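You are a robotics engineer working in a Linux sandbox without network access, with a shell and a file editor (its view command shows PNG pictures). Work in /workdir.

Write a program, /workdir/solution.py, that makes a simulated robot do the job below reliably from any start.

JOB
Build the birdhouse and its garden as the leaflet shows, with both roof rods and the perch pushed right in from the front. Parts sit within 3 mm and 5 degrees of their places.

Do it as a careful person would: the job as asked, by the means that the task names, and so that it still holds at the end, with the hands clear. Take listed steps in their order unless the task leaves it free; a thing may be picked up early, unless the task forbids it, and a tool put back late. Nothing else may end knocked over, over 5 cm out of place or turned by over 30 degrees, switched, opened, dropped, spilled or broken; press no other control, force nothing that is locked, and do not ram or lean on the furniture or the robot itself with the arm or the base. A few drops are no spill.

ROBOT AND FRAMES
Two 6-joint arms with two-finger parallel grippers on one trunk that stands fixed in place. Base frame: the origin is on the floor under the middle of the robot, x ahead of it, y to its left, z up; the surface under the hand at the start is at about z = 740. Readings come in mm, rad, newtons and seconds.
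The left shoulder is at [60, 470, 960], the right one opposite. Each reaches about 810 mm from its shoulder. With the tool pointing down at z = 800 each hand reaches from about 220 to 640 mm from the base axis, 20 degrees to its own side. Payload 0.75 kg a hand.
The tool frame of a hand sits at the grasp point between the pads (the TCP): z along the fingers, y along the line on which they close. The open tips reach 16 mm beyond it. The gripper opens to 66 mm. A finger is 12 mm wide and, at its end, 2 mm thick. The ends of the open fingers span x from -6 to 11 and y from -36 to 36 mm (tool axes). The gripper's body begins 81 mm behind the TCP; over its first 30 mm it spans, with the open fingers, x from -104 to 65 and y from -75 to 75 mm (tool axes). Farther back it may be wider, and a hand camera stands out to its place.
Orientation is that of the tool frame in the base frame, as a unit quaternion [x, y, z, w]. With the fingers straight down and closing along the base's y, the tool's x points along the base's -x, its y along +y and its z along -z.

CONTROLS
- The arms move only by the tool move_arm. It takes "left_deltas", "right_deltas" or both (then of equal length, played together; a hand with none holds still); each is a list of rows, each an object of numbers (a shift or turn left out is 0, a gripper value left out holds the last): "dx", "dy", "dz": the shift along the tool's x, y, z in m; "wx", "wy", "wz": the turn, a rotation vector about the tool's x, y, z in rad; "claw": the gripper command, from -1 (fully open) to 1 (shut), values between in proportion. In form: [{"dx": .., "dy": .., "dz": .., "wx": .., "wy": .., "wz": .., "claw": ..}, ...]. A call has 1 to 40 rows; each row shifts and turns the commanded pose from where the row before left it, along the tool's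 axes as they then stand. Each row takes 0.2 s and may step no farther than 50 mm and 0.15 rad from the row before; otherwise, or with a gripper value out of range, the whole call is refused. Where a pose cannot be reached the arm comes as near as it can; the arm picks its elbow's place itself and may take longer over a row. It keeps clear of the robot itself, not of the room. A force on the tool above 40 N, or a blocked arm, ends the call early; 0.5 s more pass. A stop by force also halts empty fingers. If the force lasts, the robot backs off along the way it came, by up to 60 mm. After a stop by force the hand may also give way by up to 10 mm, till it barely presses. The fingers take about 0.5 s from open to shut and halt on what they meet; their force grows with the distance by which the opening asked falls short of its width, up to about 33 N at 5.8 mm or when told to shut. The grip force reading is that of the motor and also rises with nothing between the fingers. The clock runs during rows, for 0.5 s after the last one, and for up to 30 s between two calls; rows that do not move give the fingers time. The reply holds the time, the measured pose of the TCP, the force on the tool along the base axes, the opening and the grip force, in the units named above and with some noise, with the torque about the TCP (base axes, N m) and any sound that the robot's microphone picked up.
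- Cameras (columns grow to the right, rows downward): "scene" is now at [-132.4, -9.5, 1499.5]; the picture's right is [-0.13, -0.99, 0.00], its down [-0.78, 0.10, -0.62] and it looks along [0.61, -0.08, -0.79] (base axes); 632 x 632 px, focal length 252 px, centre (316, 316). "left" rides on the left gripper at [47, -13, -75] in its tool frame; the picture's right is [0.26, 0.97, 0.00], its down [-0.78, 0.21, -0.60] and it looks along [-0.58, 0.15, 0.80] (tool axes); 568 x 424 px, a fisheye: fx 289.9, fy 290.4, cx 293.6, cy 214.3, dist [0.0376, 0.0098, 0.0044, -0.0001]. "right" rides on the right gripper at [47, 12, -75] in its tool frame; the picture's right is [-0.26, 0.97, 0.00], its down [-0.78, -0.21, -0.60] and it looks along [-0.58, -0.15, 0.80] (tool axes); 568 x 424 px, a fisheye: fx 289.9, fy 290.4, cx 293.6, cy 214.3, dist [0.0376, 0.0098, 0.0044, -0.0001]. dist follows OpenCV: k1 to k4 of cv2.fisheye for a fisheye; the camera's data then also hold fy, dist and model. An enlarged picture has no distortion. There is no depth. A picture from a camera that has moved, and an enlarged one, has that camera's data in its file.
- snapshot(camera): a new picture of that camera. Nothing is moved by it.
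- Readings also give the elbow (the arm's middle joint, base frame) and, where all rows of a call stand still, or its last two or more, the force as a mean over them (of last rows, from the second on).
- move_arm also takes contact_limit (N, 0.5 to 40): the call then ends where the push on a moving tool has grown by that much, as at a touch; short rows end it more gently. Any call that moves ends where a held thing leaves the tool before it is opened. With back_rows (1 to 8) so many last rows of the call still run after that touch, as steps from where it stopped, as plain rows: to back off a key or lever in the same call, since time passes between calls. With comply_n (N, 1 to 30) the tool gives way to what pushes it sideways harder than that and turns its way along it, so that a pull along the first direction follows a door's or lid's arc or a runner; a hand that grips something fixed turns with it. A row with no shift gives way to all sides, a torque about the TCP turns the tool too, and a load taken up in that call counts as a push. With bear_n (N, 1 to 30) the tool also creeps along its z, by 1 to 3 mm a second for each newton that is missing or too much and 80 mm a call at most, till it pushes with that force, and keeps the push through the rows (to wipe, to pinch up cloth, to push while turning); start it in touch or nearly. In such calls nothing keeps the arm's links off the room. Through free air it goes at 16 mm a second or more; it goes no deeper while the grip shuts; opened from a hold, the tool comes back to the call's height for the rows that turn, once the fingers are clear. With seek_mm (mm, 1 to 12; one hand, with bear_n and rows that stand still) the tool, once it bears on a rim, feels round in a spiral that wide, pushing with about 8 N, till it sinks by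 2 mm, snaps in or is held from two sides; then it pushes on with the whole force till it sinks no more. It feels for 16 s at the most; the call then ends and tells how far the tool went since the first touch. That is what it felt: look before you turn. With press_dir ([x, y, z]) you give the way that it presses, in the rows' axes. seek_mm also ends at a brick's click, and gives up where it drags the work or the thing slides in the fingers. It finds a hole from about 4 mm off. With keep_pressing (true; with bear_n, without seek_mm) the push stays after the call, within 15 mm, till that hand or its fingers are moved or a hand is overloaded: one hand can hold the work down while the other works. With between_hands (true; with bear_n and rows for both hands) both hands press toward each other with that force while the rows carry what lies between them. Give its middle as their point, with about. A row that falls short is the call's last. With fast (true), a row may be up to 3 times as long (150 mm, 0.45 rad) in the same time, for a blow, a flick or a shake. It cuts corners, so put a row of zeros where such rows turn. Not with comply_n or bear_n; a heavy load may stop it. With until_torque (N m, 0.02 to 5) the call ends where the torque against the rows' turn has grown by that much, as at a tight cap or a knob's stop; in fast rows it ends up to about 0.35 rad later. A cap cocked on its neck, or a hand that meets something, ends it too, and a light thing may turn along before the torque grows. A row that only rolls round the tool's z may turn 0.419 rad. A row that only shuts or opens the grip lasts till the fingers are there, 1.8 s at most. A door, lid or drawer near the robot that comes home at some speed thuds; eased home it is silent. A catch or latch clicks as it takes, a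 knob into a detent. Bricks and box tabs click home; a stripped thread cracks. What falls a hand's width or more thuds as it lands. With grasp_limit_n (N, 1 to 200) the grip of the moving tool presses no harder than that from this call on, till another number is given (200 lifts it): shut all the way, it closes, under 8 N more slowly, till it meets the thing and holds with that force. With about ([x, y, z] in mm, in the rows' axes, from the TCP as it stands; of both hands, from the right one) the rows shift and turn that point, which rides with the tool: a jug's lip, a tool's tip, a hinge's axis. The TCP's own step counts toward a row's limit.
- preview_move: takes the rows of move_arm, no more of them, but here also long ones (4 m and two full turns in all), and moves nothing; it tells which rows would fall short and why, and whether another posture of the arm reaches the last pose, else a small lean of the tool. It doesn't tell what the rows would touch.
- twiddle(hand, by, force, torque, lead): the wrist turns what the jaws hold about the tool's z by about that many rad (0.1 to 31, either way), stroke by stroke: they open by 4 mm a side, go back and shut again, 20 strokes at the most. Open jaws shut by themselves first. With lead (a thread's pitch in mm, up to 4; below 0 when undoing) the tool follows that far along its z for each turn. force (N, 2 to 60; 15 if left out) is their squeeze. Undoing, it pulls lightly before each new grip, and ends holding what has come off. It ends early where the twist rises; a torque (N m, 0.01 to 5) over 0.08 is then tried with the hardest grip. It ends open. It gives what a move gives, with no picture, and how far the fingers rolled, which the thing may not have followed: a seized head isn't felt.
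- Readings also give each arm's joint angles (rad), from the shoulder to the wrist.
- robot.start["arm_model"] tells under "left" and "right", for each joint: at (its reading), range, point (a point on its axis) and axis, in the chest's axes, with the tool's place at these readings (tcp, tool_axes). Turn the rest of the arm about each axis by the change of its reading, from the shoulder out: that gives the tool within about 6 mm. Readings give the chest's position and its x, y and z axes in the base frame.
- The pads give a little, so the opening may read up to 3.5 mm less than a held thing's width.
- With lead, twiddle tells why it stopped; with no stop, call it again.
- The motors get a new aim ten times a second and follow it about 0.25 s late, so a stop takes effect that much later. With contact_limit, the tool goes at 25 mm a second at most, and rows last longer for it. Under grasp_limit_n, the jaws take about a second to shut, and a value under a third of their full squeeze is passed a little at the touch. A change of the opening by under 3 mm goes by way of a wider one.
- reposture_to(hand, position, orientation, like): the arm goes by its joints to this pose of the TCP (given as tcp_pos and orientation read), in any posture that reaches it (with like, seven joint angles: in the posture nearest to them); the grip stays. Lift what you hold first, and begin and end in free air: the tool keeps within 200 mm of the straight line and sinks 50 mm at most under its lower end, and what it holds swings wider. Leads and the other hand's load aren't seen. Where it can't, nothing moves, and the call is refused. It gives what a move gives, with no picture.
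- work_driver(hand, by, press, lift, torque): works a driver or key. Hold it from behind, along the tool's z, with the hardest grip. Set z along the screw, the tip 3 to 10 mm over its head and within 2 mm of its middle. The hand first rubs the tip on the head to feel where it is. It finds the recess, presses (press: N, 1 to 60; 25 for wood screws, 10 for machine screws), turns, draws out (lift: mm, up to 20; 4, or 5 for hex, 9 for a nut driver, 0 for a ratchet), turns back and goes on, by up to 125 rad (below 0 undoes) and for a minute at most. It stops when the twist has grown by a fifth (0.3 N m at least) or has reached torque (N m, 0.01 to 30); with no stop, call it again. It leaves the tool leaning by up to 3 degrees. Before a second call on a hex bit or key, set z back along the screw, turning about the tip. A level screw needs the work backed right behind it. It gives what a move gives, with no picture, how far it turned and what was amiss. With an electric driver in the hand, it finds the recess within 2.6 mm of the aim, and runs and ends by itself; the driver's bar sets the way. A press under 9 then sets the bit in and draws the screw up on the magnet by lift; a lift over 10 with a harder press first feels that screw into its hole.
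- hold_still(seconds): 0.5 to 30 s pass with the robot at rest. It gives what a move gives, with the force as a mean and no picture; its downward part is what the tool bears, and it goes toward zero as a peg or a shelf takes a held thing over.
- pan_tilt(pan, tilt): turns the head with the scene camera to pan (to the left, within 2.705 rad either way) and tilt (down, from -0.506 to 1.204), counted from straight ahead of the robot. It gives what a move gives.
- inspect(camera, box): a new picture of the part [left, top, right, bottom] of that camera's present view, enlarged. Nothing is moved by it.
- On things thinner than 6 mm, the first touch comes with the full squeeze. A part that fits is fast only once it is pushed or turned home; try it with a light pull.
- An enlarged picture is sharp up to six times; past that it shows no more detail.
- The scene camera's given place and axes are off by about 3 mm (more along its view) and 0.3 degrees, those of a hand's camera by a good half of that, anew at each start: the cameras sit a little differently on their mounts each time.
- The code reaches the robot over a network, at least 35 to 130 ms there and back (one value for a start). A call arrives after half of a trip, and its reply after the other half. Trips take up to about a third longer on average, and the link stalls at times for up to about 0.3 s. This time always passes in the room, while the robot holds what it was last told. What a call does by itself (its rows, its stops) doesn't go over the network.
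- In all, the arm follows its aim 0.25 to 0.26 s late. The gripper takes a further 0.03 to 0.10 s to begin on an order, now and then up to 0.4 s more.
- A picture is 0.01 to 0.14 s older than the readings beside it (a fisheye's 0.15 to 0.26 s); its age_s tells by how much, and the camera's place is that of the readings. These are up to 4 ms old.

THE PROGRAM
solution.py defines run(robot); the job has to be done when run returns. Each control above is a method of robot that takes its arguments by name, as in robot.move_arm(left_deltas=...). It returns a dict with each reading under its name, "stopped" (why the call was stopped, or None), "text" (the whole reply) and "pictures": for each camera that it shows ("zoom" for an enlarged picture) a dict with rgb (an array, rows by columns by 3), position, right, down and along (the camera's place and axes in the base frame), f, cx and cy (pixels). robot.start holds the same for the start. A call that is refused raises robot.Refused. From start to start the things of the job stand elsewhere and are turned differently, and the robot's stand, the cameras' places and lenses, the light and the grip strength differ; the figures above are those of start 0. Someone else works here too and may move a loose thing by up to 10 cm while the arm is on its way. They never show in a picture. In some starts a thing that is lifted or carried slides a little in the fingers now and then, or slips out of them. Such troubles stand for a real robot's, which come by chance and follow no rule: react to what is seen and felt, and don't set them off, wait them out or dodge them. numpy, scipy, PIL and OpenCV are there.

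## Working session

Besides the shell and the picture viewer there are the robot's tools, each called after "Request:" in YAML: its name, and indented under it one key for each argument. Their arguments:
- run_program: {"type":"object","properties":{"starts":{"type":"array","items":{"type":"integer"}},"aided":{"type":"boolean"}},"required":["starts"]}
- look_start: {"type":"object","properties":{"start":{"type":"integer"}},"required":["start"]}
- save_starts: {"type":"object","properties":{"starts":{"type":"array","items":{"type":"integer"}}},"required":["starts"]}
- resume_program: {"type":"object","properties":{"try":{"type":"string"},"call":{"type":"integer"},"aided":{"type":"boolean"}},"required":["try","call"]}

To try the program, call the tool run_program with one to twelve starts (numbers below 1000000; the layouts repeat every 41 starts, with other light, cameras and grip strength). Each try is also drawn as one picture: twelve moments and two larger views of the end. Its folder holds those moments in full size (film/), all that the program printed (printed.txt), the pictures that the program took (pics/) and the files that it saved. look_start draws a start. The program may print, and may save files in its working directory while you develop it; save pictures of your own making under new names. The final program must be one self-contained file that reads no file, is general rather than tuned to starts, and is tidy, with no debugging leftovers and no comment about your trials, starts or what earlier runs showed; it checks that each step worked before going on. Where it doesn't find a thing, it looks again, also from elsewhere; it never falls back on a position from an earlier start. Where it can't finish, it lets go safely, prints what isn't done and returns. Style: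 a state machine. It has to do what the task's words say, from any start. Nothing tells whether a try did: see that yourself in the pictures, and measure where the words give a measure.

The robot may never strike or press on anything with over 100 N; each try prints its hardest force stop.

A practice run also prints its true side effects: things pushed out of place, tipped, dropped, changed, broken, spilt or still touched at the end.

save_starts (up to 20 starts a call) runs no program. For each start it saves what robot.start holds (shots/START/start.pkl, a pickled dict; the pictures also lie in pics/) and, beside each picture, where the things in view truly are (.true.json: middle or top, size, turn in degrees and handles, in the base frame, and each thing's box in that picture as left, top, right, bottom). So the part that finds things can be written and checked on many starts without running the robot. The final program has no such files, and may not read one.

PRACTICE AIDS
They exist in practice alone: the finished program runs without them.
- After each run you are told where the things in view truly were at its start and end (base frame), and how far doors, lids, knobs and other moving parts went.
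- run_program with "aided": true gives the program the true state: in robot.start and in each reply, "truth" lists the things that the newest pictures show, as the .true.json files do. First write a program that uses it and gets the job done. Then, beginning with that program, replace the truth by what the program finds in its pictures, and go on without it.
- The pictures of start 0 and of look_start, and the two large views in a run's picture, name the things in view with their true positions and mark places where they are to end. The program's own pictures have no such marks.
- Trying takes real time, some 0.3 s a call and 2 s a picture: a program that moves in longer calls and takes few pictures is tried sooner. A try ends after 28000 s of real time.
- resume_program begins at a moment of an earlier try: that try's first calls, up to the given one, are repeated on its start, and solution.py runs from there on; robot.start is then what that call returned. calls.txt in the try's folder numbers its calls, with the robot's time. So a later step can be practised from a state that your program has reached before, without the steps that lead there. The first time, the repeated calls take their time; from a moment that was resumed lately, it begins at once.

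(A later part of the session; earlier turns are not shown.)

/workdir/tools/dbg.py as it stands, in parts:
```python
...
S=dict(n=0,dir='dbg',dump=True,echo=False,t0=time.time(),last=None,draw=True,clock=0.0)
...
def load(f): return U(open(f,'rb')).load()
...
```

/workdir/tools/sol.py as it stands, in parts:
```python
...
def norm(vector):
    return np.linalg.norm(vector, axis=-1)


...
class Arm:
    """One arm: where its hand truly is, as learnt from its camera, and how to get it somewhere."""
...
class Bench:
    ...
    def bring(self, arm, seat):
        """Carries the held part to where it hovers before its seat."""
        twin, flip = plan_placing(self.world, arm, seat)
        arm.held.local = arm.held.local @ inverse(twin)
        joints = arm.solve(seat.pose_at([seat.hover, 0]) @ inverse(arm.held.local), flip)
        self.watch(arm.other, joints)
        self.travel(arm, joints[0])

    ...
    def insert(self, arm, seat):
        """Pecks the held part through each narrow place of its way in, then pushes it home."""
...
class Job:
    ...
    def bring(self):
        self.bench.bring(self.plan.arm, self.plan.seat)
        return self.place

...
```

```bash
cd /workdir; grep -v -E 'learn|glide off| fit ' runs/018_start6/log.txt | cut -c1-170 | sed 's/  */ /g' | grep -v STATE | head -230
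```

```text
[ 12 9] table 226 634 -42
[ 13 9] find floor [(16427, 0.95, [456.0, 2.0, 758.0], -91), (16425, 0.95, [457.0, 2.0, 758.0], -92), (16357, 0.95, [456.0, 0.0, 758.0], -92)]
[ 15 9] found floor [455.19 2.82 749. ] -90.77 0.92
[ 16 9] find wall holder [(9590, 0.81, [496.0, 329.0, 740.0], -3), (9556, 0.81, [497.0, 329.0, 740.0], -2), (9541, 0.81, [497.0, 330.0, 740.0], -2)]
[ 18 9] found wall holder [497.61 329.32 747.5 ] -1.44 0.98
[ 18 9] find roof holder [(7965, 0.84, [527.0, -192.0, 740.0], 3), (7949, 0.84, [527.0, -192.0, 740.0], 3), (7837, 0.83, [527.0, -192.0, 740.0], 3)]
[ 20 9] found roof holder [ 526.69 -191.29 749.5 ] 3.17 0.95
[ 21 9] find rod rest [(7613, 0.9, [343.0, -196.0, 740.0], 8), (7608, 0.9, [342.0, -195.0, 740.0], 8), (7578, 0.9, [343.0, -195.0, 740.0], 7)]
[ 23 9] found rod rest [ 342.22 -195.81 754. ] 8.87 0.88
[ 24 9] find garden holder [(6447, 0.9, [291.0, 206.0, 740.0], 5), (6441, 0.9, [291.0, 206.0, 740.0], 5), (6418, 0.9, [292.0, 206.0, 740.0], 5)]
[ 27 9] found garden holder [290.45 205.59 747.51] 5.28 0.96
[ 36 9] find perch [(249, 0.51, [389.0, -213.0, 765.0], -175), (234, 0.68, [395.0, -178.0, 747.0], 10), (223, 0.65, [400.0, -217.0, 747.0], -176)]
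[ 37 9] found perch [ 397.31 -190.66 746.63] 10.15 0.62
[ 37 9] find pink tulip [(379, 0.79, [484.0, 147.0, 748.0], -39), (374, 0.78, [483.0, 148.0, 748.0], -126), (372, 0.78, [484.0, 147.0, 748.0], 62)]
[ 39 9] found pink tulip [483.34 146.95 766.69] 126.84 0.95
[ 40 9] find yellow tulip [(309, 0.68, [321.0, 380.0, 748.0], -111), (306, 0.68, [321.0, 380.0, 748.0], 95), (305, 0.67, [321.0, 380.0, 748.0], -110)]
[ 42 9] found yellow tulip [322.16 381.02 766.64] 95.36 0.94
[ 110 68] site [334.62 2.9 ] -90.80 score 10.42 now [34.12] [0.1 0. 0. 2.5 0.4 0.8 1.4 0.9 0. 4. 1.2 1.3 0.1 0.1]
[ 110 68] plan floor -> 6 left cost 0.1 pad [-70. 25. 2.] z [ 0.26 -0. -0.97] xz -0.3 flip 1
[ 126 84] surprise [-0.9 1.5 -2.15]
[ 131 86] surprise [ 0.03 -0.25 0.04]
[ 137 92] SETBACK arrange the fingers are held up short of the floor
[ 146 100] site [334.43 2.72] -90.82 score 10.25 now [34.43] [0.1 0. 0. 2.4 0.4 0.8 1.4 0.9 0. 4. 1.2 1.3 0.1 0.1]
[ 147 100] plan floor -> 6 left cost 0.1 pad [-70. 25. 2.] z [ 0.26 -0. -0.97] xz -0.3 flip 1
[ 156 108] surprise [0.01 0.06 0.04]
[ 161 110] surprise [ 0.07 -0.05 -0.05]
[ 164 115] SETBACK arrange the fingers are held up short of the floor
[ 174 122] site [334.42 2.72] -90.82 score 10.24 now [34.09] [0.1 0. 0. 2.4 0.4 0.8 1.4 0.9 0. 4. 1.2 1.3 0.1 0.1]
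[ 174 122] plan floor -> 6 left cost 0.1 pad [-70. 25. 2.] z [ 0.26 -0. -0.97] xz -0.3 flip 1
[ 183 131] surprise [0.01 0.05 0.18]
[ 188 133] surprise [ 0.08 0.25 -0.03]
[ 191 138] SETBACK arrange the fingers are held up short of the floor
[ 201 145] site [334.44 2.72] -90.82 score 10.24 now [34.09] [0.1 0. 0. 2.4 0.4 0.8 1.4 0.9 0. 4. 1.2 1.3 0.1 0.1]
[ 201 145] plan floor -> 6 left cost 0.1 pad [-70. 25. 2.] z [ 0.26 -0. -0.97] xz -0.3 flip 1
[ 209 153] surprise [-0.03 -0.11 -0.05]
[ 215 155] surprise [-0.11 -0.14 -0. ]
[ 221 162] gripped floor 29.20 [-0.19 0.61 -1.38]
[ 228 164] dragged [408.08 7.59] -87.79 off [-5.06 13.57 0. 0. 0. 3.03]
[ 235 168] dragged [345.96 6.57] -89.17 off [-4.01 11.46 0. 0. 0. 1.65]
[ 244 172] plan plain gable -> back gable left cost 0.1 pad [ 0. 0. 115.] z [-0.26 0.01 -0.97] xz 0.3 flip 1
[ 257 180] surprise [-1.37 2.02 -1.25]
[ 270 188] gripped plain gable 4.70 [ 0.01 0.14 -0.91]
[ 298 198] miss back gable [21.36 3.92 0.54] [-3.86 -0.04 21.36 0.14 0.46 0.24]
[ 312 201] miss back gable [13.54 0.68 0.27] [-0.63 0.21 13.54 0.19 0.04 -0.18]
[ 321 206] peck 8.50 0 [7.54 1.48 0.37]
[ 330 207] miss back gable [11.27 1.08 0.32] [-0.62 -0.83 11.27 -0.16 0.28 -0.02]
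[ 343 214] peck 8.50 1 [3.82 0.39 0.13]
[ 351 215] miss back gable [0. 0.21 0.31] [ 0.18 0.15 0. -0.3 0.05 -0.01]
[ 364 220] miss back gable [0.01 0.14 0.18] [ 0.12 -0.05 0.01 -0.16 0.05 0.08]
[ 364 220] DONE back gable
[ 366 220] plan entrance gable -> front gable left cost 0.0 pad [ 0. 0. 115.] z [-0. 0. -1.] xz 0.0 flip 1
[ 376 226] surprise [ 0.33 0.17 -0.29]
[ 389 236] gripped entrance gable 5.00 [-0.23 0.28 -0.55]
[ 406 245] miss front gable [23.04 1.84 0.5 ] [ 0.53 1.72 23.04 0.39 0.3 -0.04]
[ 414 247] miss front gable [12.87 1.26 0.31] [-1.2 -0.25 12.87 -0.25 0.17 -0.06]
[ 423 253] peck 8.50 0 [5.9 0.32 0.19]
[ 430 255] miss front gable [2.55 0.31 0.15] [ 0.17 0.23 2.55 0.13 -0.06 0.04]
[ 438 257] miss front gable [-0.12 0.46 0.04] [ 0.26 0.38 -0.12 -0.02 -0.01 0.04]
[ 447 262] miss front gable [-0.08 0.22 0.1 ] [-0.09 0.21 -0.08 -0.09 0.04 0.03]
[ 447 262] DONE front gable
[ 449 262] plan second wall -> left wall left cost 0.0 pad [ 0. 0. 81.] z [-0. -0. -1.] xz 0.0 flip 1
[ 455 268] surprise [ 0.19 -0.01 -0.14]
[ 461 276] gripped second wall 5.00 [-0.63 0.13 -0.28]
[ 476 287] miss left wall [133.63 1.43 0.34] [ -1.22 0.7 133.63 0.07 0.16 -0.29]
[ 483 289] miss left wall [126.03 1.11 0.15] [ 0.94 -0.55 126.03 -0.04 -0.1 0.1 ]
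[ 487 292] peck 122 0 [117.79 0.47 0.11]
[ 494 294] miss left wall [100.41 0.6 0.1 ] [ -0.43 0.41 100.41 -0.06 0.05 0.06]
[ 496 297] peck 96 0 [94.93 2.26 0.48]
[ 503 300] miss left wall [98.5 1.57 0.4 ] [-0.61 1.39 98.5 0.39 -0.09 0. ]
[ 508 304] peck 96 1 [91.45 0.73 0.11]
[ 515 307] miss left wall [11.66 0.24 0.05] [ 0.17 -0.16 11.66 -0.04 -0.01 0.03]
[ 517 309] peck 8.50 0 [3.3 0.33 0.16]
[ 524 310] miss left wall [-0.1 0.22 0.25] [ 0.24 -0.07 -0.1 0.06 0.23 -0.06]
[ 532 315] miss left wall [0.04 0.32 0.17] [ 0.17 -0.28 0.04 -0.02 0.17 -0.04]
[ 532 315] DONE left wall
[ 536 315] site [346.11 4.81] -89.18 score 11.64 now [11.64] [2.8 0.5 0.8 1.3 0.9 0. 4. 1.2 1.3 0.1 0.1]
[ 539 315] plan first wall -> right wall left cost 2.8 pad [22. 0. 83.] z [ 0.5 -0.01 -0.87] xz -0.5 flip 1
[ 548 326] surprise [0.1 0.27 0.05]
[ 553 333] gripped first wall 5.30 [0.52 0.82 0.15]
[ 567 340] miss right wall [137.37 1.8 0.94] [ -1.76 -0.34 137.37 0.91 0.21 -0.04]
[ 584 346] miss right wall [127.58 0.95 0.09] [ 0.73 -0.59 127.58 -0.02 -0.07 0.04]
[ 597 353] peck 122 0 [117.88 1.18 0.27]
[ 608 354] miss right wall [98.03 1.07 0.21] [ 1.01 -0.3 98.03 0.07 -0.18 0.08]
[ 618 360] peck 96 0 [95.9 0.85 0.24]
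[ 627 361] miss right wall [99.8 2.11 0.46] [ 1. -1.78 99.8 -0.42 -0.18 0. ]
[ 639 368] peck 96 1 [87.51 0.88 0.15]
[ 649 370] miss right wall [11.96 0.47 0.24] [ 0.36 -0.29 11.96 0.03 -0.1 0.21]
[ 654 373] peck 8.50 0 [1.44 0.16 0.09]
[ 664 374] miss right wall [0.19 0.02 0.56] [ 0. -0.05 0.19 0.52 0.05 -0.19]
[ 678 379] miss right wall [0.14 0.24 0.16] [ 0.24 0.06 0.14 0.1 0.06 -0.11]
[ 678 379] DONE right wall
[ 680 379] plan ridge -> ridge right cost 0.4 pad [ 0. 0. 29.] z [ 0.38 0.02 -0.92] xz -0.4 flip 1
[ 697 392] surprise [ 0.13 0.56 -0.26]
[ 704 399] gripped ridge 5.10 [-0.98 -0.23 -0.55]
[ 726 406] miss ridge [50.17 2.96 0.64] [-2.88 0.75 50.17 0.32 0.04 0.55]
[ 742 411] miss ridge [30.47 0.56 0.35] [ 0.53 0.24 30.47 0.28 -0.05 -0.2 ]
[ 745 414] peck 27 0 [21.49 0.41 0.15]
[ 754 415] miss ridge [16.86 0.44 0.24] [ 0.35 -0.3 16.86 -0.23 -0.04 0.03]
[ 758 417] peck 14.60 0 [11.3 0.9 0.24]
[ 763 419] peck 12.30 0 [10.2 1.54 0.45]
[ 774 420] miss ridge [5.99 3.26 6.57] [ 3.91 0.45 6.03 -0.13 -6.57 -0.19]
[ 788 424] miss ridge [5.93 4.16 6.53] [ 4.8 0.58 5.97 0.57 -6.5 -0.26]
[ 800 427] miss ridge [5.61 5.33 6.43] [ 5.97 0.66 5.64 0.61 -6.4 -0.25]
[ 815 430] miss ridge [5.35 5.28 6.64] [ 5.93 0.73 5.4 0.7 -6.61 -0.11]
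[ 829 435] miss ridge [0.51 0.36 0.27] [ 0.23 0.28 0.51 0.08 0.07 -0.25]
[ 829 435] DONE ridge
[ 833 435] plan first roof panel -> right roof panel right cost 0.8 pad [-62. 0. 12.] z [ 0.87 0.05 -0.5 ] xz -0.9 flip 1
[ 844 443] surprise [0.67 0.26 0.87]
[ 859 452] gripped first roof panel 4.70 [ 0.75 -0.42 1.42]
[ 883 459] miss right roof panel [38.91 1.95 1.12] [-0.38 38.91 -1.91 -0.89 0.38 0.57]
[ 898 463] miss right roof panel [23.25 0.52 0.23] [-0.05 23.25 0.52 0.2 -0.1 -0.06]
[ 901 465] peck 20 0 [16.26 0.2 0.08]
[ 912 467] miss right roof panel [0.09 0.85 0.39] [ 0.7 0.09 -0.48 -0.07 -0.16 0.34]
[ 929 472] miss right roof panel [-0.04 0.47 0.11] [ 0.35 -0.04 0.31 0.01 -0.06 0.09]
[ 929 472] DONE right roof panel
[ 932 472] plan second roof panel -> left roof panel right cost 0.9 pad [-62. 0. 0.] z [ 0.71 0.04 -0.71] xz 0.7 flip 1
[ 948 481] surprise [0.26 0.44 0.25]
[ 960 489] gripped second roof panel 4.80 [-0.94 -0.43 -0.58]
[ 986 498] miss left roof panel [37.67 2.74 0.36] [-1.77 37.67 2.09 -0.32 -0.01 -0.17]
[ 998 500] miss left roof panel [23.9 0.95 0.13] [-0.11 23.9 -0.94 0.1 -0.04 0.07]
[1009 505] peck 20 0 [16.44 0.32 0.23]
[1020 507] miss left roof panel [0.46 0.58 0.51] [-0.41 0.46 0.41 0.01 -0.01 0.51]
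[1038 513] miss left roof panel [0.05 0.24 0.06] [-0.12 0.05 -0.21 -0.02 0.06 0.02]
[1038 513] DONE left roof panel
[1041 513] plan second rod -> right rod right cost 0.0 pad [ -0. -10. 3.] z [-0.11 0.7 -0.71] xz 0.7 flip 1
[1063 526] surprise [-0.45 0.32 0.11]
[1071 532] gripped second rod 12.50 [ 0.12 -0.3 1.19]
[1113 547] miss right rod [145.59 2.29 0.15] [ -2.16 -145.58 -1.47 0.08 0.24 -0.12]
[1124 550] miss right rod [131.47 1.97 0.18] [ 0.21 -131.47 -1.62 -0.16 -0.15 0.08]
[1131 554] peck 128 0 [122.47 2.41 0.15]
[1138 554] miss right rod [122.62 2. 0.09] [ 1.95 -122.62 -0.95 0.08 -0.42 0.05]
[1152 558] miss right rod [116.5 1.36 0.21] [ 1.66 -116.5 -0.7 0.02 -0.39 0.21]
[1167 565] peck 113 0 [109.25 0.85 0.08]
[1174 565] miss right rod [109.07 0.63 0.07] [ 0.47 -109.07 -0.03 -0.04 -0.3 -0.06]
[1191 569] miss right rod [22.79 0.88 0.64] [ 0.54 -22.78 -0.48 0.61 -0.06 0.21]
[1202 573] peck 19 0 [15.24 0.34 0.17]
[1209 573] miss right rod [16.76 0.21 0.23] [ 0.12 -16.76 -0.47 0.18 -0.09 0.14]
[1226 576] miss right rod [-1.01 0.47 0.25] [ 0.02 1.02 -0.38 0.12 -0.23 0.21]
[1241 581] miss right rod [-0.38 0.54 0.14] [ 0.02 0.38 -0.42 -0. -0.23 -0.14]
[1241 581] DONE right rod
[1244 581] plan first rod -> left rod right cost 0.9 pad [ 1. -10. 3.] z [-0.26 0.84 -0.48] xz -0.8 flip 1
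[1258 591] surprise [-0.03 0.68 0.42]
[1266 596] gripped first rod 12.70 [-0.23 -0.21 -0.34]
[1304 610] miss left rod [146.25 2.62 0.89] [ -2.48 -146.24 1.85 0.31 -0.13 -0.83]
[1316 613] miss left rod [130.28 0.53 0.29] [ -0.34 -130.27 0.6 -0.27 0.22 0.09]
[1322 616] peck 128 0 [123.9 0.23 0.3 ]
[1327 616] miss left rod [123.99 0.28 0.34] [ -0.21 -123.98 0.47 -0.33 0.21 -0.06]
[1337 618] miss left rod [116.18 0.16 0.08] [ 0.07 -116.18 -0.06 -0.03 0.02 0.08]
[1341 621] peck 113 0 [110.03 0.72 0.04]
[1348 621] miss left rod [110.15 0.76 0.12] [ 0.55 -110.15 0.17 0.12 -0.37 -0.03]
[1363 625] miss left rod [22.96 1.91 1.1 ] [ -0.46 -22.94 -0.41 0.98 -0.01 -0.5 ]
[1370 629] peck 19 0 [16.53 1.64 0.26]
[1376 629] miss left rod [18.43 1.28 0.55] [ -0.93 -18.43 -0.07 0.53 0.11 -0.13]
[1385 631] miss left rod [19.97 1.11 0.13] [ -0.55 -19.97 0.64 0.13 0.39 0.02]
[1393 635] peck 19 1 [16.54 0.62 0.28]
[1399 635] miss left rod [17.02 0.37 0.32] [ 0.36 -17.02 -0.13 0.2 -0.22 0.24]
[1412 638] miss left rod [-0.08 0.17 0.04] [ 0.18 0.09 0.09 0.02 -0.13 0.04]
[1427 644] miss left rod [-0.05 0.45 0.12] [-0.2 0.05 0.03 -0.02 -0.13 0.11]
[1427 644] DONE left rod
[1430 644] site [346.12 4.68] -89.19 score 1.54 now [1.54] [4. 1.2 1.3 0.1 0.1]
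[1435 644] SETBACK choose no hand can bring the perch to its place
[1441 644] SETBACK choose no hand can bring the perch to its place
[1446 644] SETBACK choose no hand can bring the perch to its place
[1451 644] SETBACK choose no hand can bring the perch to its place
[1456 644] SETBACK choose no hand can bring the perch to its place
[1462 644] SETBACK choose no hand can bring the perch to its place
[1466 644] SETBACK choose no hand can bring the perch to its place
[1471 644] SETBACK choose no hand can bring the perch to its place
```

```bash
cd /workdir && awk '$2>=108 && $2<=245' runs/018_start6/log.txt | grep -E 'glide|SETB|gripped|SAYS|dragged' | cut -c1-150 | sed 's/  */ /g'; for k in 14 19 1; do echo; echo $k; grep -E 'plan floor|surprise|gripped|SETB|dragged|SAYS|miss|peck|found perch|review' runs/018_start$k/log.txt | cut -c1-130| sed 's/  */ /g'; done; grep -h SAYS runs/018_*/log.txt | cut -c12-100 | sort | uniq -c; ls runs/018_start19/dbg/job*
```

```text
[ 128 86] glide off by [-0.11 0.08 -0.32] [-1.6 1.7 -1.8] 33.10
[ 132 88] glide off by [1.32 0.52 0.94] [-2.1 3. -2.1] 33.10
[ 133 89] glide off by [ 0.32 0.78 -0.09] [-3.2 4. -1.9] 33.10
[ 134 91] glide off by [ 1.75 -0.95 1.15] [ 0.5 -1.2 -1.5] 33.10
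[ 137 92] glide off by [ 0.64 -1.65 6.08] [-7.4 9.5 3.2] 33.10
[ 137 92] SETBACK arrange the fingers are held up short of the floor
[ 139 94] glide off by [ 0.65 1.14 -3.68] [ 1.3 -1.7 -3. ] 33.10
[ 158 110] glide off by [1.16 0.74 0. ] [ 7.3 -7.7 -0.2] 33.10
[ 162 112] glide off by [-1.27 0.55 -0.21] [-1.2 1.4 -0.7] 33.10
[ 163 114] glide off by [-0.44 -0.59 -0.12] [ 4.5 -5.2 -1.4] 33.10
[ 164 115] glide off by [ 0.27 -3.31 6.11] [0.1 0. 2.1] 33.10
[ 164 115] SETBACK arrange the fingers are held up short of the floor
[ 167 117] glide off by [ 0.36 0.64 -3.05] [ 6.5 -6.2 -1.7] 33.10
[ 184 133] glide off by [0. 0.75 0.63] [-3.1 3.7 -0.9] 33.10
[ 189 135] glide off by [ 0.61 -0.13 0.75] [ 0.9 -0.4 0.1] 33.10
[ 190 136] glide off by [-0.48 0.24 -0.39] [-2.7 3.2 -2.1] 33.10
[ 191 138] glide off by [ 1.63 -3.93 5.76] [ 0.9 -0.5 3.5] 33.20
[ 191 138] SETBACK arrange the fingers are held up short of the floor
[ 193 139] glide off by [-0.58 2.79 -3.27] [-0.9 1. -0.3] 33.10
[ 210 155] glide off by [-0.09 0.37 -0.35] [-5.4 4.1 -1.8] 33.10
[ 216 156] glide off by [ 1.76 -0.27 0.99] [ 5.1 -7.4 -0.9] 33.10
[ 218 158] glide off by [ 0.06 1.01 -0.88] [-2.3 2.9 -1.3] 33.10
[ 219 159] glide off by [ 1.72 -0.18 1.18] [ 4.9 -6.3 -1.6] 33.10
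[ 220 161] glide off by [-0.09 -0.5 1.43] [ 6. -6.5 2.2] 32.90
[ 221 162] gripped floor 29.20 [-0.19 0.61 -1.38]
[ 225 164] glide off by [8.89 6.97 1.15] [1.5 1.2 0. ] 29.20
[ 228 164] dragged [408.08 7.59] -87.79 off [-5.06 13.57 0. 0. 0. 3.03]
[ 232 168] glide off by [8.43 3.74 1.24] [ 2.8 -1.1 0. ] 29.20
[ 235 168] dragged [345.96 6.57] -89.17 off [-4.01 11.46 0. 0. 0. 1.65]
[ 241 172] glide off by [-0.28 0.29 -1.48] [-0.6 0.6 -2.7] 33.30

14
[ 38 7] found perch [ 419.93 -195.05 746.71] 1.40 0.57
[ 129 85] surprise [ 0.2 -0.19 0.72]
[ 133 90] gripped pink tulip 20.60 [ 0.3 -0.84 0.05]
[ 148 99] miss garden holder [26.32 2.35 0.98] [ 2.21 0.67 26.32 0.98 0.02 -0.03]
[ 156 102] miss garden holder [11.8 0.42 0.35] [-0.13 0.45 11.8 -0.34 -0.08 -0.24]
[ 158 104] peck 8 0 [3.59 1.42 0.3 ]
[ 165 105] miss garden holder [-0.26 0.66 0.89] [ 0.02 -0.61 -0.26 -0.37 0.81 -0.44]
[ 174 110] miss garden holder [-0.18 0.58 0.69] [-0.03 -0.52 -0.18 -0.37 0.58 -0.44]
[ 178 110] plan floor -> 6 left cost 0.6 pad [ -48. -101. 2.] z [-0. -0.26 -0.97] xz -0.3 flip 1
[ 187 119] surprise [ 0.51 0.38 -0.61]
[ 191 121] surprise [ 0.43 -0.59 -0.44]
[ 195 125] SETBACK arrange the fingers are held up short of the floor
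[ 204 132] plan floor -> 6 left cost 0.6 pad [ -48. -101. 2.] z [-0. -0.26 -0.97] xz -0.3 flip 1
[ 214 141] surprise [-0.58 0.67 -0.89]
[ 219 143] surprise [ 0.35 -0.78 0.49]
[ 227 150] gripped floor 8.50 [ 0.47 -0.48 -1.03]
[ 234 154] dragged [463.24 40.53] -75.90 off [-0.03 1.98 0. 0. 0. -0.39]
[ 243 157] dragged [402.24 77.37] -76.53 off [ 2.78 0.22 0. 0. 0. -1.02]
[ 267 170] surprise [ 0.56 -0.89 0.26]
[ 277 177] gripped plain gable 5.30 [-0.09 0.15 0.68]

19
[ 36 8] found perch [ 370.49 -186.9 756.59] -6.78 0.90
[ 114 71] plan floor -> 6 right cost 0.1 pad [70. 25. 2.] z [ 0.25 -0.06 -0.97] xz -0.3 flip 1
[ 130 85] surprise [ 1.41 -0.88 1.52]
[ 135 88] surprise [-0.2 0.07 0.08]
[ 142 95] gripped floor 29.80 [ 0.42 0.9 -0.83]
[ 150 99] dragged [413.74 7.42] -91.69 off [ 6.51 11.49 0. 0. 0. -2.41]
[ 159 102] dragged [348.73 31.41] -90.23 off [ 2.46 6.54 0. 0. 0. -0.95]
[ 180 120] surprise [-0.7 1.72 -0.15]
[ 187 127] gripped plain gable 5.00 [-0.52 -0.06 0.13]

1
[ 39 9] found perch [ 383.73 -170.75 756.93] 2.59 0.83
[ 134 90] surprise [-0.48 -0.02 0.33]
[ 143 100] gripped pink tulip 20.20 [-0.29 -0.2 0.7 ]
[ 160 109] miss garden holder [25.71 2.81 0.37] [-2.66 -0.76 25.71 -0.27 0.25 -0.48]
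[ 167 112] miss garden holder [11.23 0.22 0.09] [ 0.18 0.1 11.23 0.06 -0.07 0.1 ]
[ 169 114] peck 8 0 [3.14 0.49 0.14]
[ 178 115] miss garden holder [-0.04 0.75 0.11] [-0.26 -0.7 -0.04 -0.01 0.11 -0.18]
[ 188 121] miss garden holder [-0.32 0.51 0.52] [-0.1 -0.45 -0.32 -0.24 0.46 -0.18]
[ 203 133] surprise [-0.77 0.26 0.74]
[ 208 141] gripped yellow tulip 20.70 [ 0.01 -0.09 -0.33]
[ 227 152] miss garden holder [25.94 1.43 0.7 ] [-1.23 -0.52 25.94 -0.4 0.58 -0.54]
[ 234 155] miss garden holder [11.47 0.19 0.11] [ 0.17 -0.11 11.47 0.1 0.03 0.42]
[ 237 157] peck 8 0 [2.47 0.68 0.01]
[ 248 159] miss garden holder [0.05 0.78 0.1 ] [-0.45 0.62 0.05 0.09 0.05 0.3 ]
[ 265 165] miss garden holder [-0.56 0.56 0.55] [-0.01 0.58 -0.56 -0.21 0.5 0.3 ]
[ 271 165] plan floor -> 10 left cost 1.1 pad [70. 25. 2.] z [-0.05 -0.5 -0.87] xz -0.5 flip 1
[ 286 175] surprise [ 0.52 -0.02 0.83]
[ 293 177] surprise [-0.16 -0.06 0.12]
[ 304 185] gripped floor 29.30 [0.37 0.72 0.64]
[ 320 191] dragged [468.7 58.71] -157.15 off [-3.09 1.66 0. 0. 0. -1.88]
[ 340 198] dragged [408.74 59.68] -125.87 off [-2.66 2.45 0. 0. 0. -0.6 ]
[ 354 203] dragged [406.49 58.92] -95.90 off [-0.11 1.28 0. 0. 0. -0.63]
[ 368 208] dragged [367.98 81.24] -66.24 off [-0.94 3.49 0. 0. 0. -0.97]
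[ 391 221] surprise [ 0.11 -0.48 0.73]
[ 397 230] gripped plain gable 5.20 [0.12 0.28 0.02]
runs/018_start19/dbg/job_000_survey.pkl
runs/018_start19/dbg/job_008_choose.pkl
runs/018_start19/dbg/job_012_calibrate.pkl
runs/018_start19/dbg/job_037_choose.pkl
runs/018_start19/dbg/job_039_arrange.pkl
runs/018_start19/dbg/job_061_choose.pkl
runs/018_start19/dbg/job_063_pick.pkl
runs/018_start19/dbg/job_075_bring.pkl
```

```bash
cd /workdir && cat > /tmp/o.py <<'E'
import sys; sys.path.insert(0,'tools')
from sol import *
import dbg
dbg.S.update(echo=True,dump=False,dir='/tmp/dbg')
j=dbg.load('runs/018_start19/dbg/job_075_bring.pkl')
def play(s,steps,**o):
    print(s.side,norm(steps[:,:3]).round(),norm(steps[:,3:]));raise SystemExit
Arm.play=play
op=Arm.paced
def paced(s,c,sp):
    print(s.joints);print(c);return op(s,c,sp)
Arm.paced=paced
j.bring()
E
python3 /tmp/o.py; grep -h ' fit ' runs/018_start6/log.txt | cut -c12-200 | sed 's/  */ /g' | awk 'NR%4==0' | tail -26 | sed 's/entrance gable/EG/g;s/plain gable/PG/g;s/second /2/g;s/first /1/g;s/roof panel/RP/g'
```

```text
[-0.34  0.34  1.67  0.09  0.84 -0.22]
[[-0.34  0.25  1.5   0.08  1.1  -0.2 ]
 [-0.34  0.24  1.23  0.07  1.38 -0.17]
 [-0.83  0.67  0.71 -0.17  1.52  0.8 ]
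 [-0.83  0.65  0.94 -0.17  1.32  0.83]
 [-0.83  0.68  1.08 -0.18  1.16  0.86]]
left [20. 24. 35. 35. 35. 17. 26. 27. 27. 27. 27. 27. 27. 27. 28. 28. 28. 26. 21. 54. 24. 12.  0. 11.] [0.02 0.   0.   0.   0.   0.04 0.12 0.12 0.12 0.12 0.12 0.12 0.12 0.12 0.12 0.12 0.12 0.11 0.02 0.03 0.   0.   0.   0.02]
 fit 12 0.0s perch 26/52% | moved 
 fit 16 0.0s perch 9/28% | moved perch 2.1mm 3.6d (0.6s)
 fit 20 0.0s pink tulip 62/98% | moved pink tulip 1.2mm 0.1d (0.3s)
 fit 24 0.0s yellow tulip 70/98% | moved yellow tulip 2.0mm 0.1d (0.5s)
 fit 28 0.1s floor 853/92% | moved left hand 8.0mm 4.8d (2.6s)
 fit 32 0.1s floor 865/92% | moved right hand 5.6mm 2.2d (1.3s)
 fit 36 0.1s floor 528/92% | moved left hand 3.3mm 0.2d (1.6s)
 fit 40 0.0s floor 524/92% | moved 
 fit 44 0.1s floor 436/88% | moved floor 2.4mm 0.8d (1.4s)
 fit 48 0.2s PG 511/96% floor 581/98% | moved 
 fit 52 0.2s EG 482/96% wall holder 193/93% 2wall 278/90% 1wall 188/97% | moved 
 fit 56 0.3s EG 597/95% floor 728/95% PG 246/95% | moved 
 fit 60 0.4s 2wall 306/95% floor 448/97% PG 462/94% EG 668/95% | moved 
 fit 64 0.4s 2wall 172/92% floor 249/98% PG 154/95% EG 660/98% | moved 
 fit 68 0.5s 1wall 326/89% floor 391/94% PG 340/93% EG 525/96% 2wall 217/97% | moved 
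 fit 72 0.5s 1wall 255/96% floor 236/89% PG 92/80% EG 437/86% 2wall 28/97% | moved 1wall 1.2mm 0.9d (0.5s), PG 0.6mm 3.0d (3.0s)
 fit 76 0.5s ridge 268/82% floor 111/94% PG 211/87% EG 593/94% 2wall 208/97% 1wall 241/98% | moved PG 0.6mm 3.5d (3.4s)
 fit 80 0.6s ridge 254/86% floor 119/91% PG 143/11% EG 695/92% 2wall 253/98% 1wall 234/93% | moved ridge 2.5mm 5.6d (1.4s), PG 0.6mm 2.2d (2.4s), 
 fit 84 0.1s 1RP 227/93% roof holder 140/91% 2RP 178/91% | moved right hand 1.2mm 0.2d (0.8s)
 fit 88 0.5s 1RP 315/90% floor 74/97% PG 167/90% EG 487/92% 2wall 143/90% 1wall 47/89% ridge 232/87% | moved 
 fit 92 0.6s 2RP 372/96% floor 120/94% PG 99/93% EG 128/93% 2wall 66/91% ridge 210/81% 1RP 150/93% | moved 
 fit 96 0.7s 2rod 290/82% floor 544/89% PG 42/86% EG 439/90% 2wall 64/91% 1wall 4/41% ridge 59/67% 1RP 148/96% 2RP 352/86%
 fit 100 1.0s 2rod 190/94% floor 87/98% PG 59/94% EG 450/89% 2wall 39/94% 1wall 41/95% ridge 226/84% 1RP 314/90% 2RP 399/9
 fit 104 0.1s 1rod 114/90% rod rest 263/77% | moved right hand 1.1mm 0.1d (0.9s)
 fit 108 0.9s 1rod 193/88% floor 431/88% PG 77/88% EG 410/89% 2wall 48/94% ridge 60/56% 1RP 176/90% 2RP 346/86% 2rod 111/9
 fit 112 0.9s 1rod 210/94% floor 149/96% PG 91/92% EG 308/82% 2wall 65/96% 1wall 16/47% ridge 191/76% 1RP 190/94% 2RP 405/9
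```

```bash
cd /workdir && awk '$2>=340 && $2<=436' runs/018_start6/log.txt | grep -E 'glide| fit |peck' | sed 's/entrance gable/EG/g;s/plain gable/PG/g;s/second /2/g;s/first /1/g;s/roof panel/RP/g' | sed -E 's/(fit [0-9]+).*(PG [0-9]+\/[0-9]+%).*\| moved/\1 \2/' | cut -c12-150 | sed 's/  */ /g;s/glide off by//' | head -70; python3 -c "
import cv2,numpy as np
cv2.imwrite('v/a.png',np.vstack([cv2.imread('runs/018_start6/dbg/%03d.jpg'%i) for i in (74,76,80)]))"
```

```text
  [-0.21 -0.3 -0.18] [-6.3 6.3 -3. ] 4.70
 peck 8.50 1 [3.82 0.39 0.13]
  [ 0.83 -0.56 2.03] [ 6.6 -6.7 2.5] 4.70
 fit 50 PG 410/93% 
  [-0.28 0.21 -0.09] [-2.2 3.6 -2. ] 12.20
 fit 51 PG 656/94% 
 fit 52 0.2s EG 482/96% wall holder 193/93% 2wall 278/90% 1wall 188/97% | moved 
  [0.21 0.03 2.14] [ 6.2 -1. 1.2] 23.90
  [-0.51 0.62 0.14] [ 2.9 -0.3 -0.1] 23.90
  [ 0.34 -0.09 1.18] [ 8.8 -2.2 0.7] 23.90
  [-1.8 0.24 -0.96] [-1.1 1.1 -1.6] 23.90
  [ 0.22 -0.33 0.56] [ 2.8 -1.9 -0.6] 23.90
  [-0.9 0.22 -1.64] [ 1. 0.5 -2.2] 5.00
  [-1.22 0.22 -2.31] [-1.4 0.4 -3.1] 5.00
 fit 53 PG 354/96% left hand 1.3mm 0.1d (0.9s), EG 1.4mm 0.2d (0.9s)
  [0.27 0.62 0.84] [-0.2 -0.1 -2.8] 5.00
 fit 54 PG 304/95% 
  [1.51 0.21 1.43] [ 4.7 -8.4 -0.4] 5.00
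  [0.52 1.37 0.31] [ 1.7 -1.7 -1.7] 5.00
  [ 0.36 0.49 -0.82] [ 5.6 -10.7 -0.3] 5.00
  [0.14 0.5 1.9 ] [ 2.7 -2.1 -0.4] 5.00
 peck 8.50 0 [5.9 0.32 0.19]
  [-0.02 -0. 4.25] [-6.6 11.2 -1.8] 5.00
 fit 55 PG 251/95% 
  [ 0.37 -0.28 5.01] [-5.1 8.3 -0.8] 5.00Traceback (most recent call last):
  File "<string>", line 3, in <module>
    cv2.imwrite('v/a.png',np.vstack([cv2.imread('runs/018_start6/dbg/%03d.jpg'%i) for i in (74,76,80)]))
                          ~~~~~~~~~^^^^^^^^^^^^^^^^^^^^^^^^^^^^^^^^^^^^^^^^^^^^^^^^^^^^^^^^^^^^^^^^^^^^
    return _nx.concatenate(arrs, 0, dtype=dtype, casting=casting)
           ~~~~~~~~~~~~~~~^^^^^^^^^^^^^^^^^^^^^^^^^^^^^^^^^^^^^^^
ValueError: all the input array dimensions except for the concatenation axis must match exactly, but along dimension 1, the array at index 0 has size 1136 and the array at index 1 has size 1704
```

View /workdir/v/a.png

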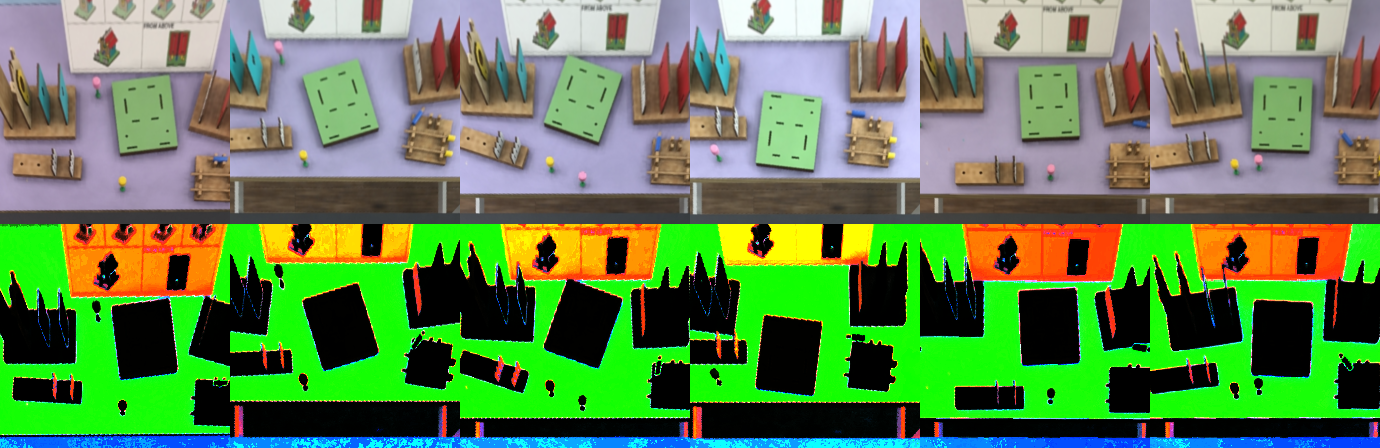

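```bash
cd /workdir && cat > tools/lg.py <<'E'
# lg.py RUN_START regex [t0 t1] [width]   (sim clock range), e.g. lg.py 018_6 'miss|peck' 340 436
import sys,re
r,k=sys.argv[1].split('_');pat=sys.argv[2]
t0,t1=(float(sys.argv[3]),float(sys.argv[4])) if len(sys.argv)>4 else (-1,1e9)
w=int(sys.argv[5]) if len(sys.argv)>5 else 140
AB=[('entrance gable','EG'),('plain gable','PG'),('second ','2'),('first ','1'),('roof panel','RP'),('glide off by','g'),(' holder','H'),(' tulip','T'),('right','R'),('left','L')]
for l in open(f'/workdir/runs/{r}_start{k}/log.txt'):
    m=re.match(r'\[ *(\d+) +(\d+)\] *(.*)',l)
    if not m:
        if 'CRASH' in pat: print(l.rstrip()[:w])
        continue
    if t0<=int(m[2])<=t1 and re.search(pat,m[3]):
        s=re.sub(r' +',' ',m[3]).replace('[ ','[').replace(' ]',']')
        s=re.sub(r'-?\d+\.\d+',lambda x:'%.1f'%float(x[0]) if not re.search('found|find|review',m[3]) else x[0],s)
        for a,b in AB: s=s.replace(a,b)
        print(m[2],s[:w])
E
cat > tools/fits.py <<'E'
# fits.py RUN_START n n n ... -> v/a.png ; an argument with _ switches the run
import sys,cv2,numpy as np
ims=[]
for a in sys.argv[1:]:
    if '_' in a: r,k=a.split('_');continue
    ims.append(cv2.imread(f'/workdir/runs/{r}_start{k}/dbg/{int(a):03d}.jpg'))
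w=max(i.shape[1] for i in ims)
cv2.imwrite('/workdir/v/a.png',np.vstack([np.pad(i,((0,0),(0,w-i.shape[1]),(0,0))) for i in ims]))
E
python3 tools/lg.py 018_6 'glide|fit |peck' 340 436 250 | sed -E 's/(fit [0-9]+).*(PG [0-9]+\/[0-9]+%).*\| moved/\1 \2/'; python3 tools/fits.py 018_6 76 80
```

```text
340 fit 67 PG 357/92% L hand 1.4mm 0.1d (1.1s), R hand 1.0mm 0.1d (0.7s)
343 g [1.8 1.8 4.0] [-4.3 11.6 -4.4] 5.3
344 g [0.1 0.4 -6.2] [10.5 -24.3 3.5] 5.3
346 g [0.3 0.1 1.6] [8.6 -20.3 3.3] 5.3
346 fit 68 PG 340/93% 
348 g [0.5 -0.2 -1.7] [9. -23.2 3.7] 5.3
349 g [-0.2 0.2 3.5] [4.1 -9.8 1.6] 5.3
351 g [0.0 0.1 4.8] [-3.3 8.9 -3.] 5.3
353 g [-0.8 -0.2 0.3] [-4.5 11.9 -6.3] 5.3
353 peck 122 0 [117.9 1.2 0.3]
354 g [0.5 -0.5 -1.2] [7.8 -17.4 2.] 5.3
354 fit 69 PG 276/78% 
357 g [-0.5 0.4 1.] [-0.6 2.6 -1.3] 5.3
358 g [0.1 0.3 0.9] [4.3 -9.2 1.2] 5.3
360 g [0.2 -0.4 4.4] [3.3 -7.9 2.6] 5.3
360 peck 96 0 [95.9 0.8 0.2]
361 g [0.4 -0.5 0.6] [6.8 -15.5 3.3] 5.3
361 fit 70 PG 308/77% 
363 g [0.6 -0.0 0.4] [3. -5.5 1.1] 5.3
365 g [-0.2 0.9 1.4] [-6. 13.2 -4.] 5.3
366 g [0.2 0.2 -0.3] [-5.3 12.8 -3.6] 5.3
368 g [0.4 -1.0 -4.0] [8.2 -19.2 1.5] 5.3
368 peck 96 1 [87.5 0.9 0.1]
370 g [0.1 0.4 -0.3] [-2.7 7.6 -1.9] 5.3
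370 fit 71 PG 121/80% PG 0.6mm 3.0d (3.0s)
373 g [0.0 -0.2 -2.6] [7.5 -16.1 -1.6] 5.3
373 peck 8.5 0 [1.4 0.2 0.1]
374 g [0.1 -1.4 2.3] [3.7 -7.9 0.4] 5.3
374 fit 72 PG 92/80% 1wall 1.2mm 0.9d (0.5s), PG 0.6mm 3.0d (3.0s)
379 g [0.9 0.2 -0.3] [0. 1.9 -3.] 12.1
379 fit 73 PG 112/79% PG 0.6mm 3.1d (3.1s)
392 fit 74 0.1s ridge 129/81% roofH 96/97% 1RP 151/93% 2RP 83/99% | moved 
394 g [-0.3 -0.3 -0.3] [-3.3 -3.3 -1.4] 17.7
396 g [0.4 -1.3 0.2] [-3.8 -3.8 -1.7] 17.7
398 g [1.0 0.2 0.5] [-0.8 -0.3 -1.6] 17.7
400 g [1.7 -0.1 0.7] [6.6 5.3 -1.6] 5.1
402 g [0.4 0.2 -0.4] [3.3 3.1 -1.7] 5.1
406 fit 75 PG 266/91% PG 0.4mm 3.2d (3.0s)
409 g [1.4 -1.6 -3.6] [1.5 1.4 -1.1] 5.1
410 g [-0.0 -0.7 -2.2] [0.1 -1. -2.] 5.1
411 g [0.5 -0.1 -0.2] [6.3 12.6 2.5] 5.1
411 fit 76 PG 211/87% PG 0.6mm 3.5d (3.4s)
414 g [-0.4 -0.1 -1.0] [1.7 3.2 -0.4] 5.1
414 peck 27 0 [21.5 0.4 0.1]
415 g [0.3 0.3 -0.9] [2.4 4.8 -0.8] 5.1
415 fit 77 PG 129/17% R hand 1.0mm 0.2d (0.9s), PG 0.4mm 1.1d (1.6s)
417 g [0.7 -0.4 1.2] [-4.6 -9.2 -3.3] 5.1
417 peck 14.6 0 [11.3 0.9 0.2]
419 g [1.4 0.1 2.4] [-2.5 -3.7 -0.3] 5.1
419 peck 12.3 0 [10.2 1.5 0.5]
420 g [1.1 0.3 7.8] [-4.8 -9.7 2.] 5.1
420 fit 78 PG 90/19% ridge 2.6mm 6.2d (1.7s), PG 0.6mm 1.7d (2.2s), EG 0.4mm 1.7d (1.8s), 2wall 0.6mm 1.1d (2.8s), 1wall 0.5mm 0.9d (2.4s)
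424 g [2.0 0.5 11.1] [1.1 0.1 9.5] 5.1
424 fit 79 PG 111/18% ridge 2.7mm 6.2d (1.6s), PG 0.5mm 2.2d (2.4s), EG 0.2mm 2.1d (1.9s), 2wall 0.9mm 1.6d (4.1s), 1wall 0.8mm 1.3d (3.3s)
427 g [3.2 0.3 15.1] [-4.4 -7.7 6.2] 5.1
427 fit 80 PG 143/11% ridge 2.5mm 5.6d (1.4s), PG 0.6mm 2.2d (2.4s), EG 0.1mm 2.7d (2.4s), 2wall 1.1mm 2.2d (5.4s), 1wall 1.0mm 1.7d (4.4s)
430 g [4.0 0.4 19.6] [2.1 2.5 13.] 5.1
430 fit 81 PG 159/11% ridge 2.5mm 5.8d (1.5s), PG 0.5mm 2.2d (2.3s), EG 0.6mm 2.7d (2.8s), 2wall 1.1mm 2.2d (5.5s), 1wall 1.0mm 1.7d (4.4s)
435 g [-2.5 0.4 0.8] [2.5 4.7 1.8] 12.3
435 fit 82 PG 268/81% floor 1.4mm 0.1d (0.7s), ridge 2.2mm 0.8d (2.3s)
435 fit 83 PG 270/82% floor 1.4mm 0.1d (0.2s), L hand 1.1mm 0.2d (0.3s), ridge 7.5mm 6.7d (3.4s)
```

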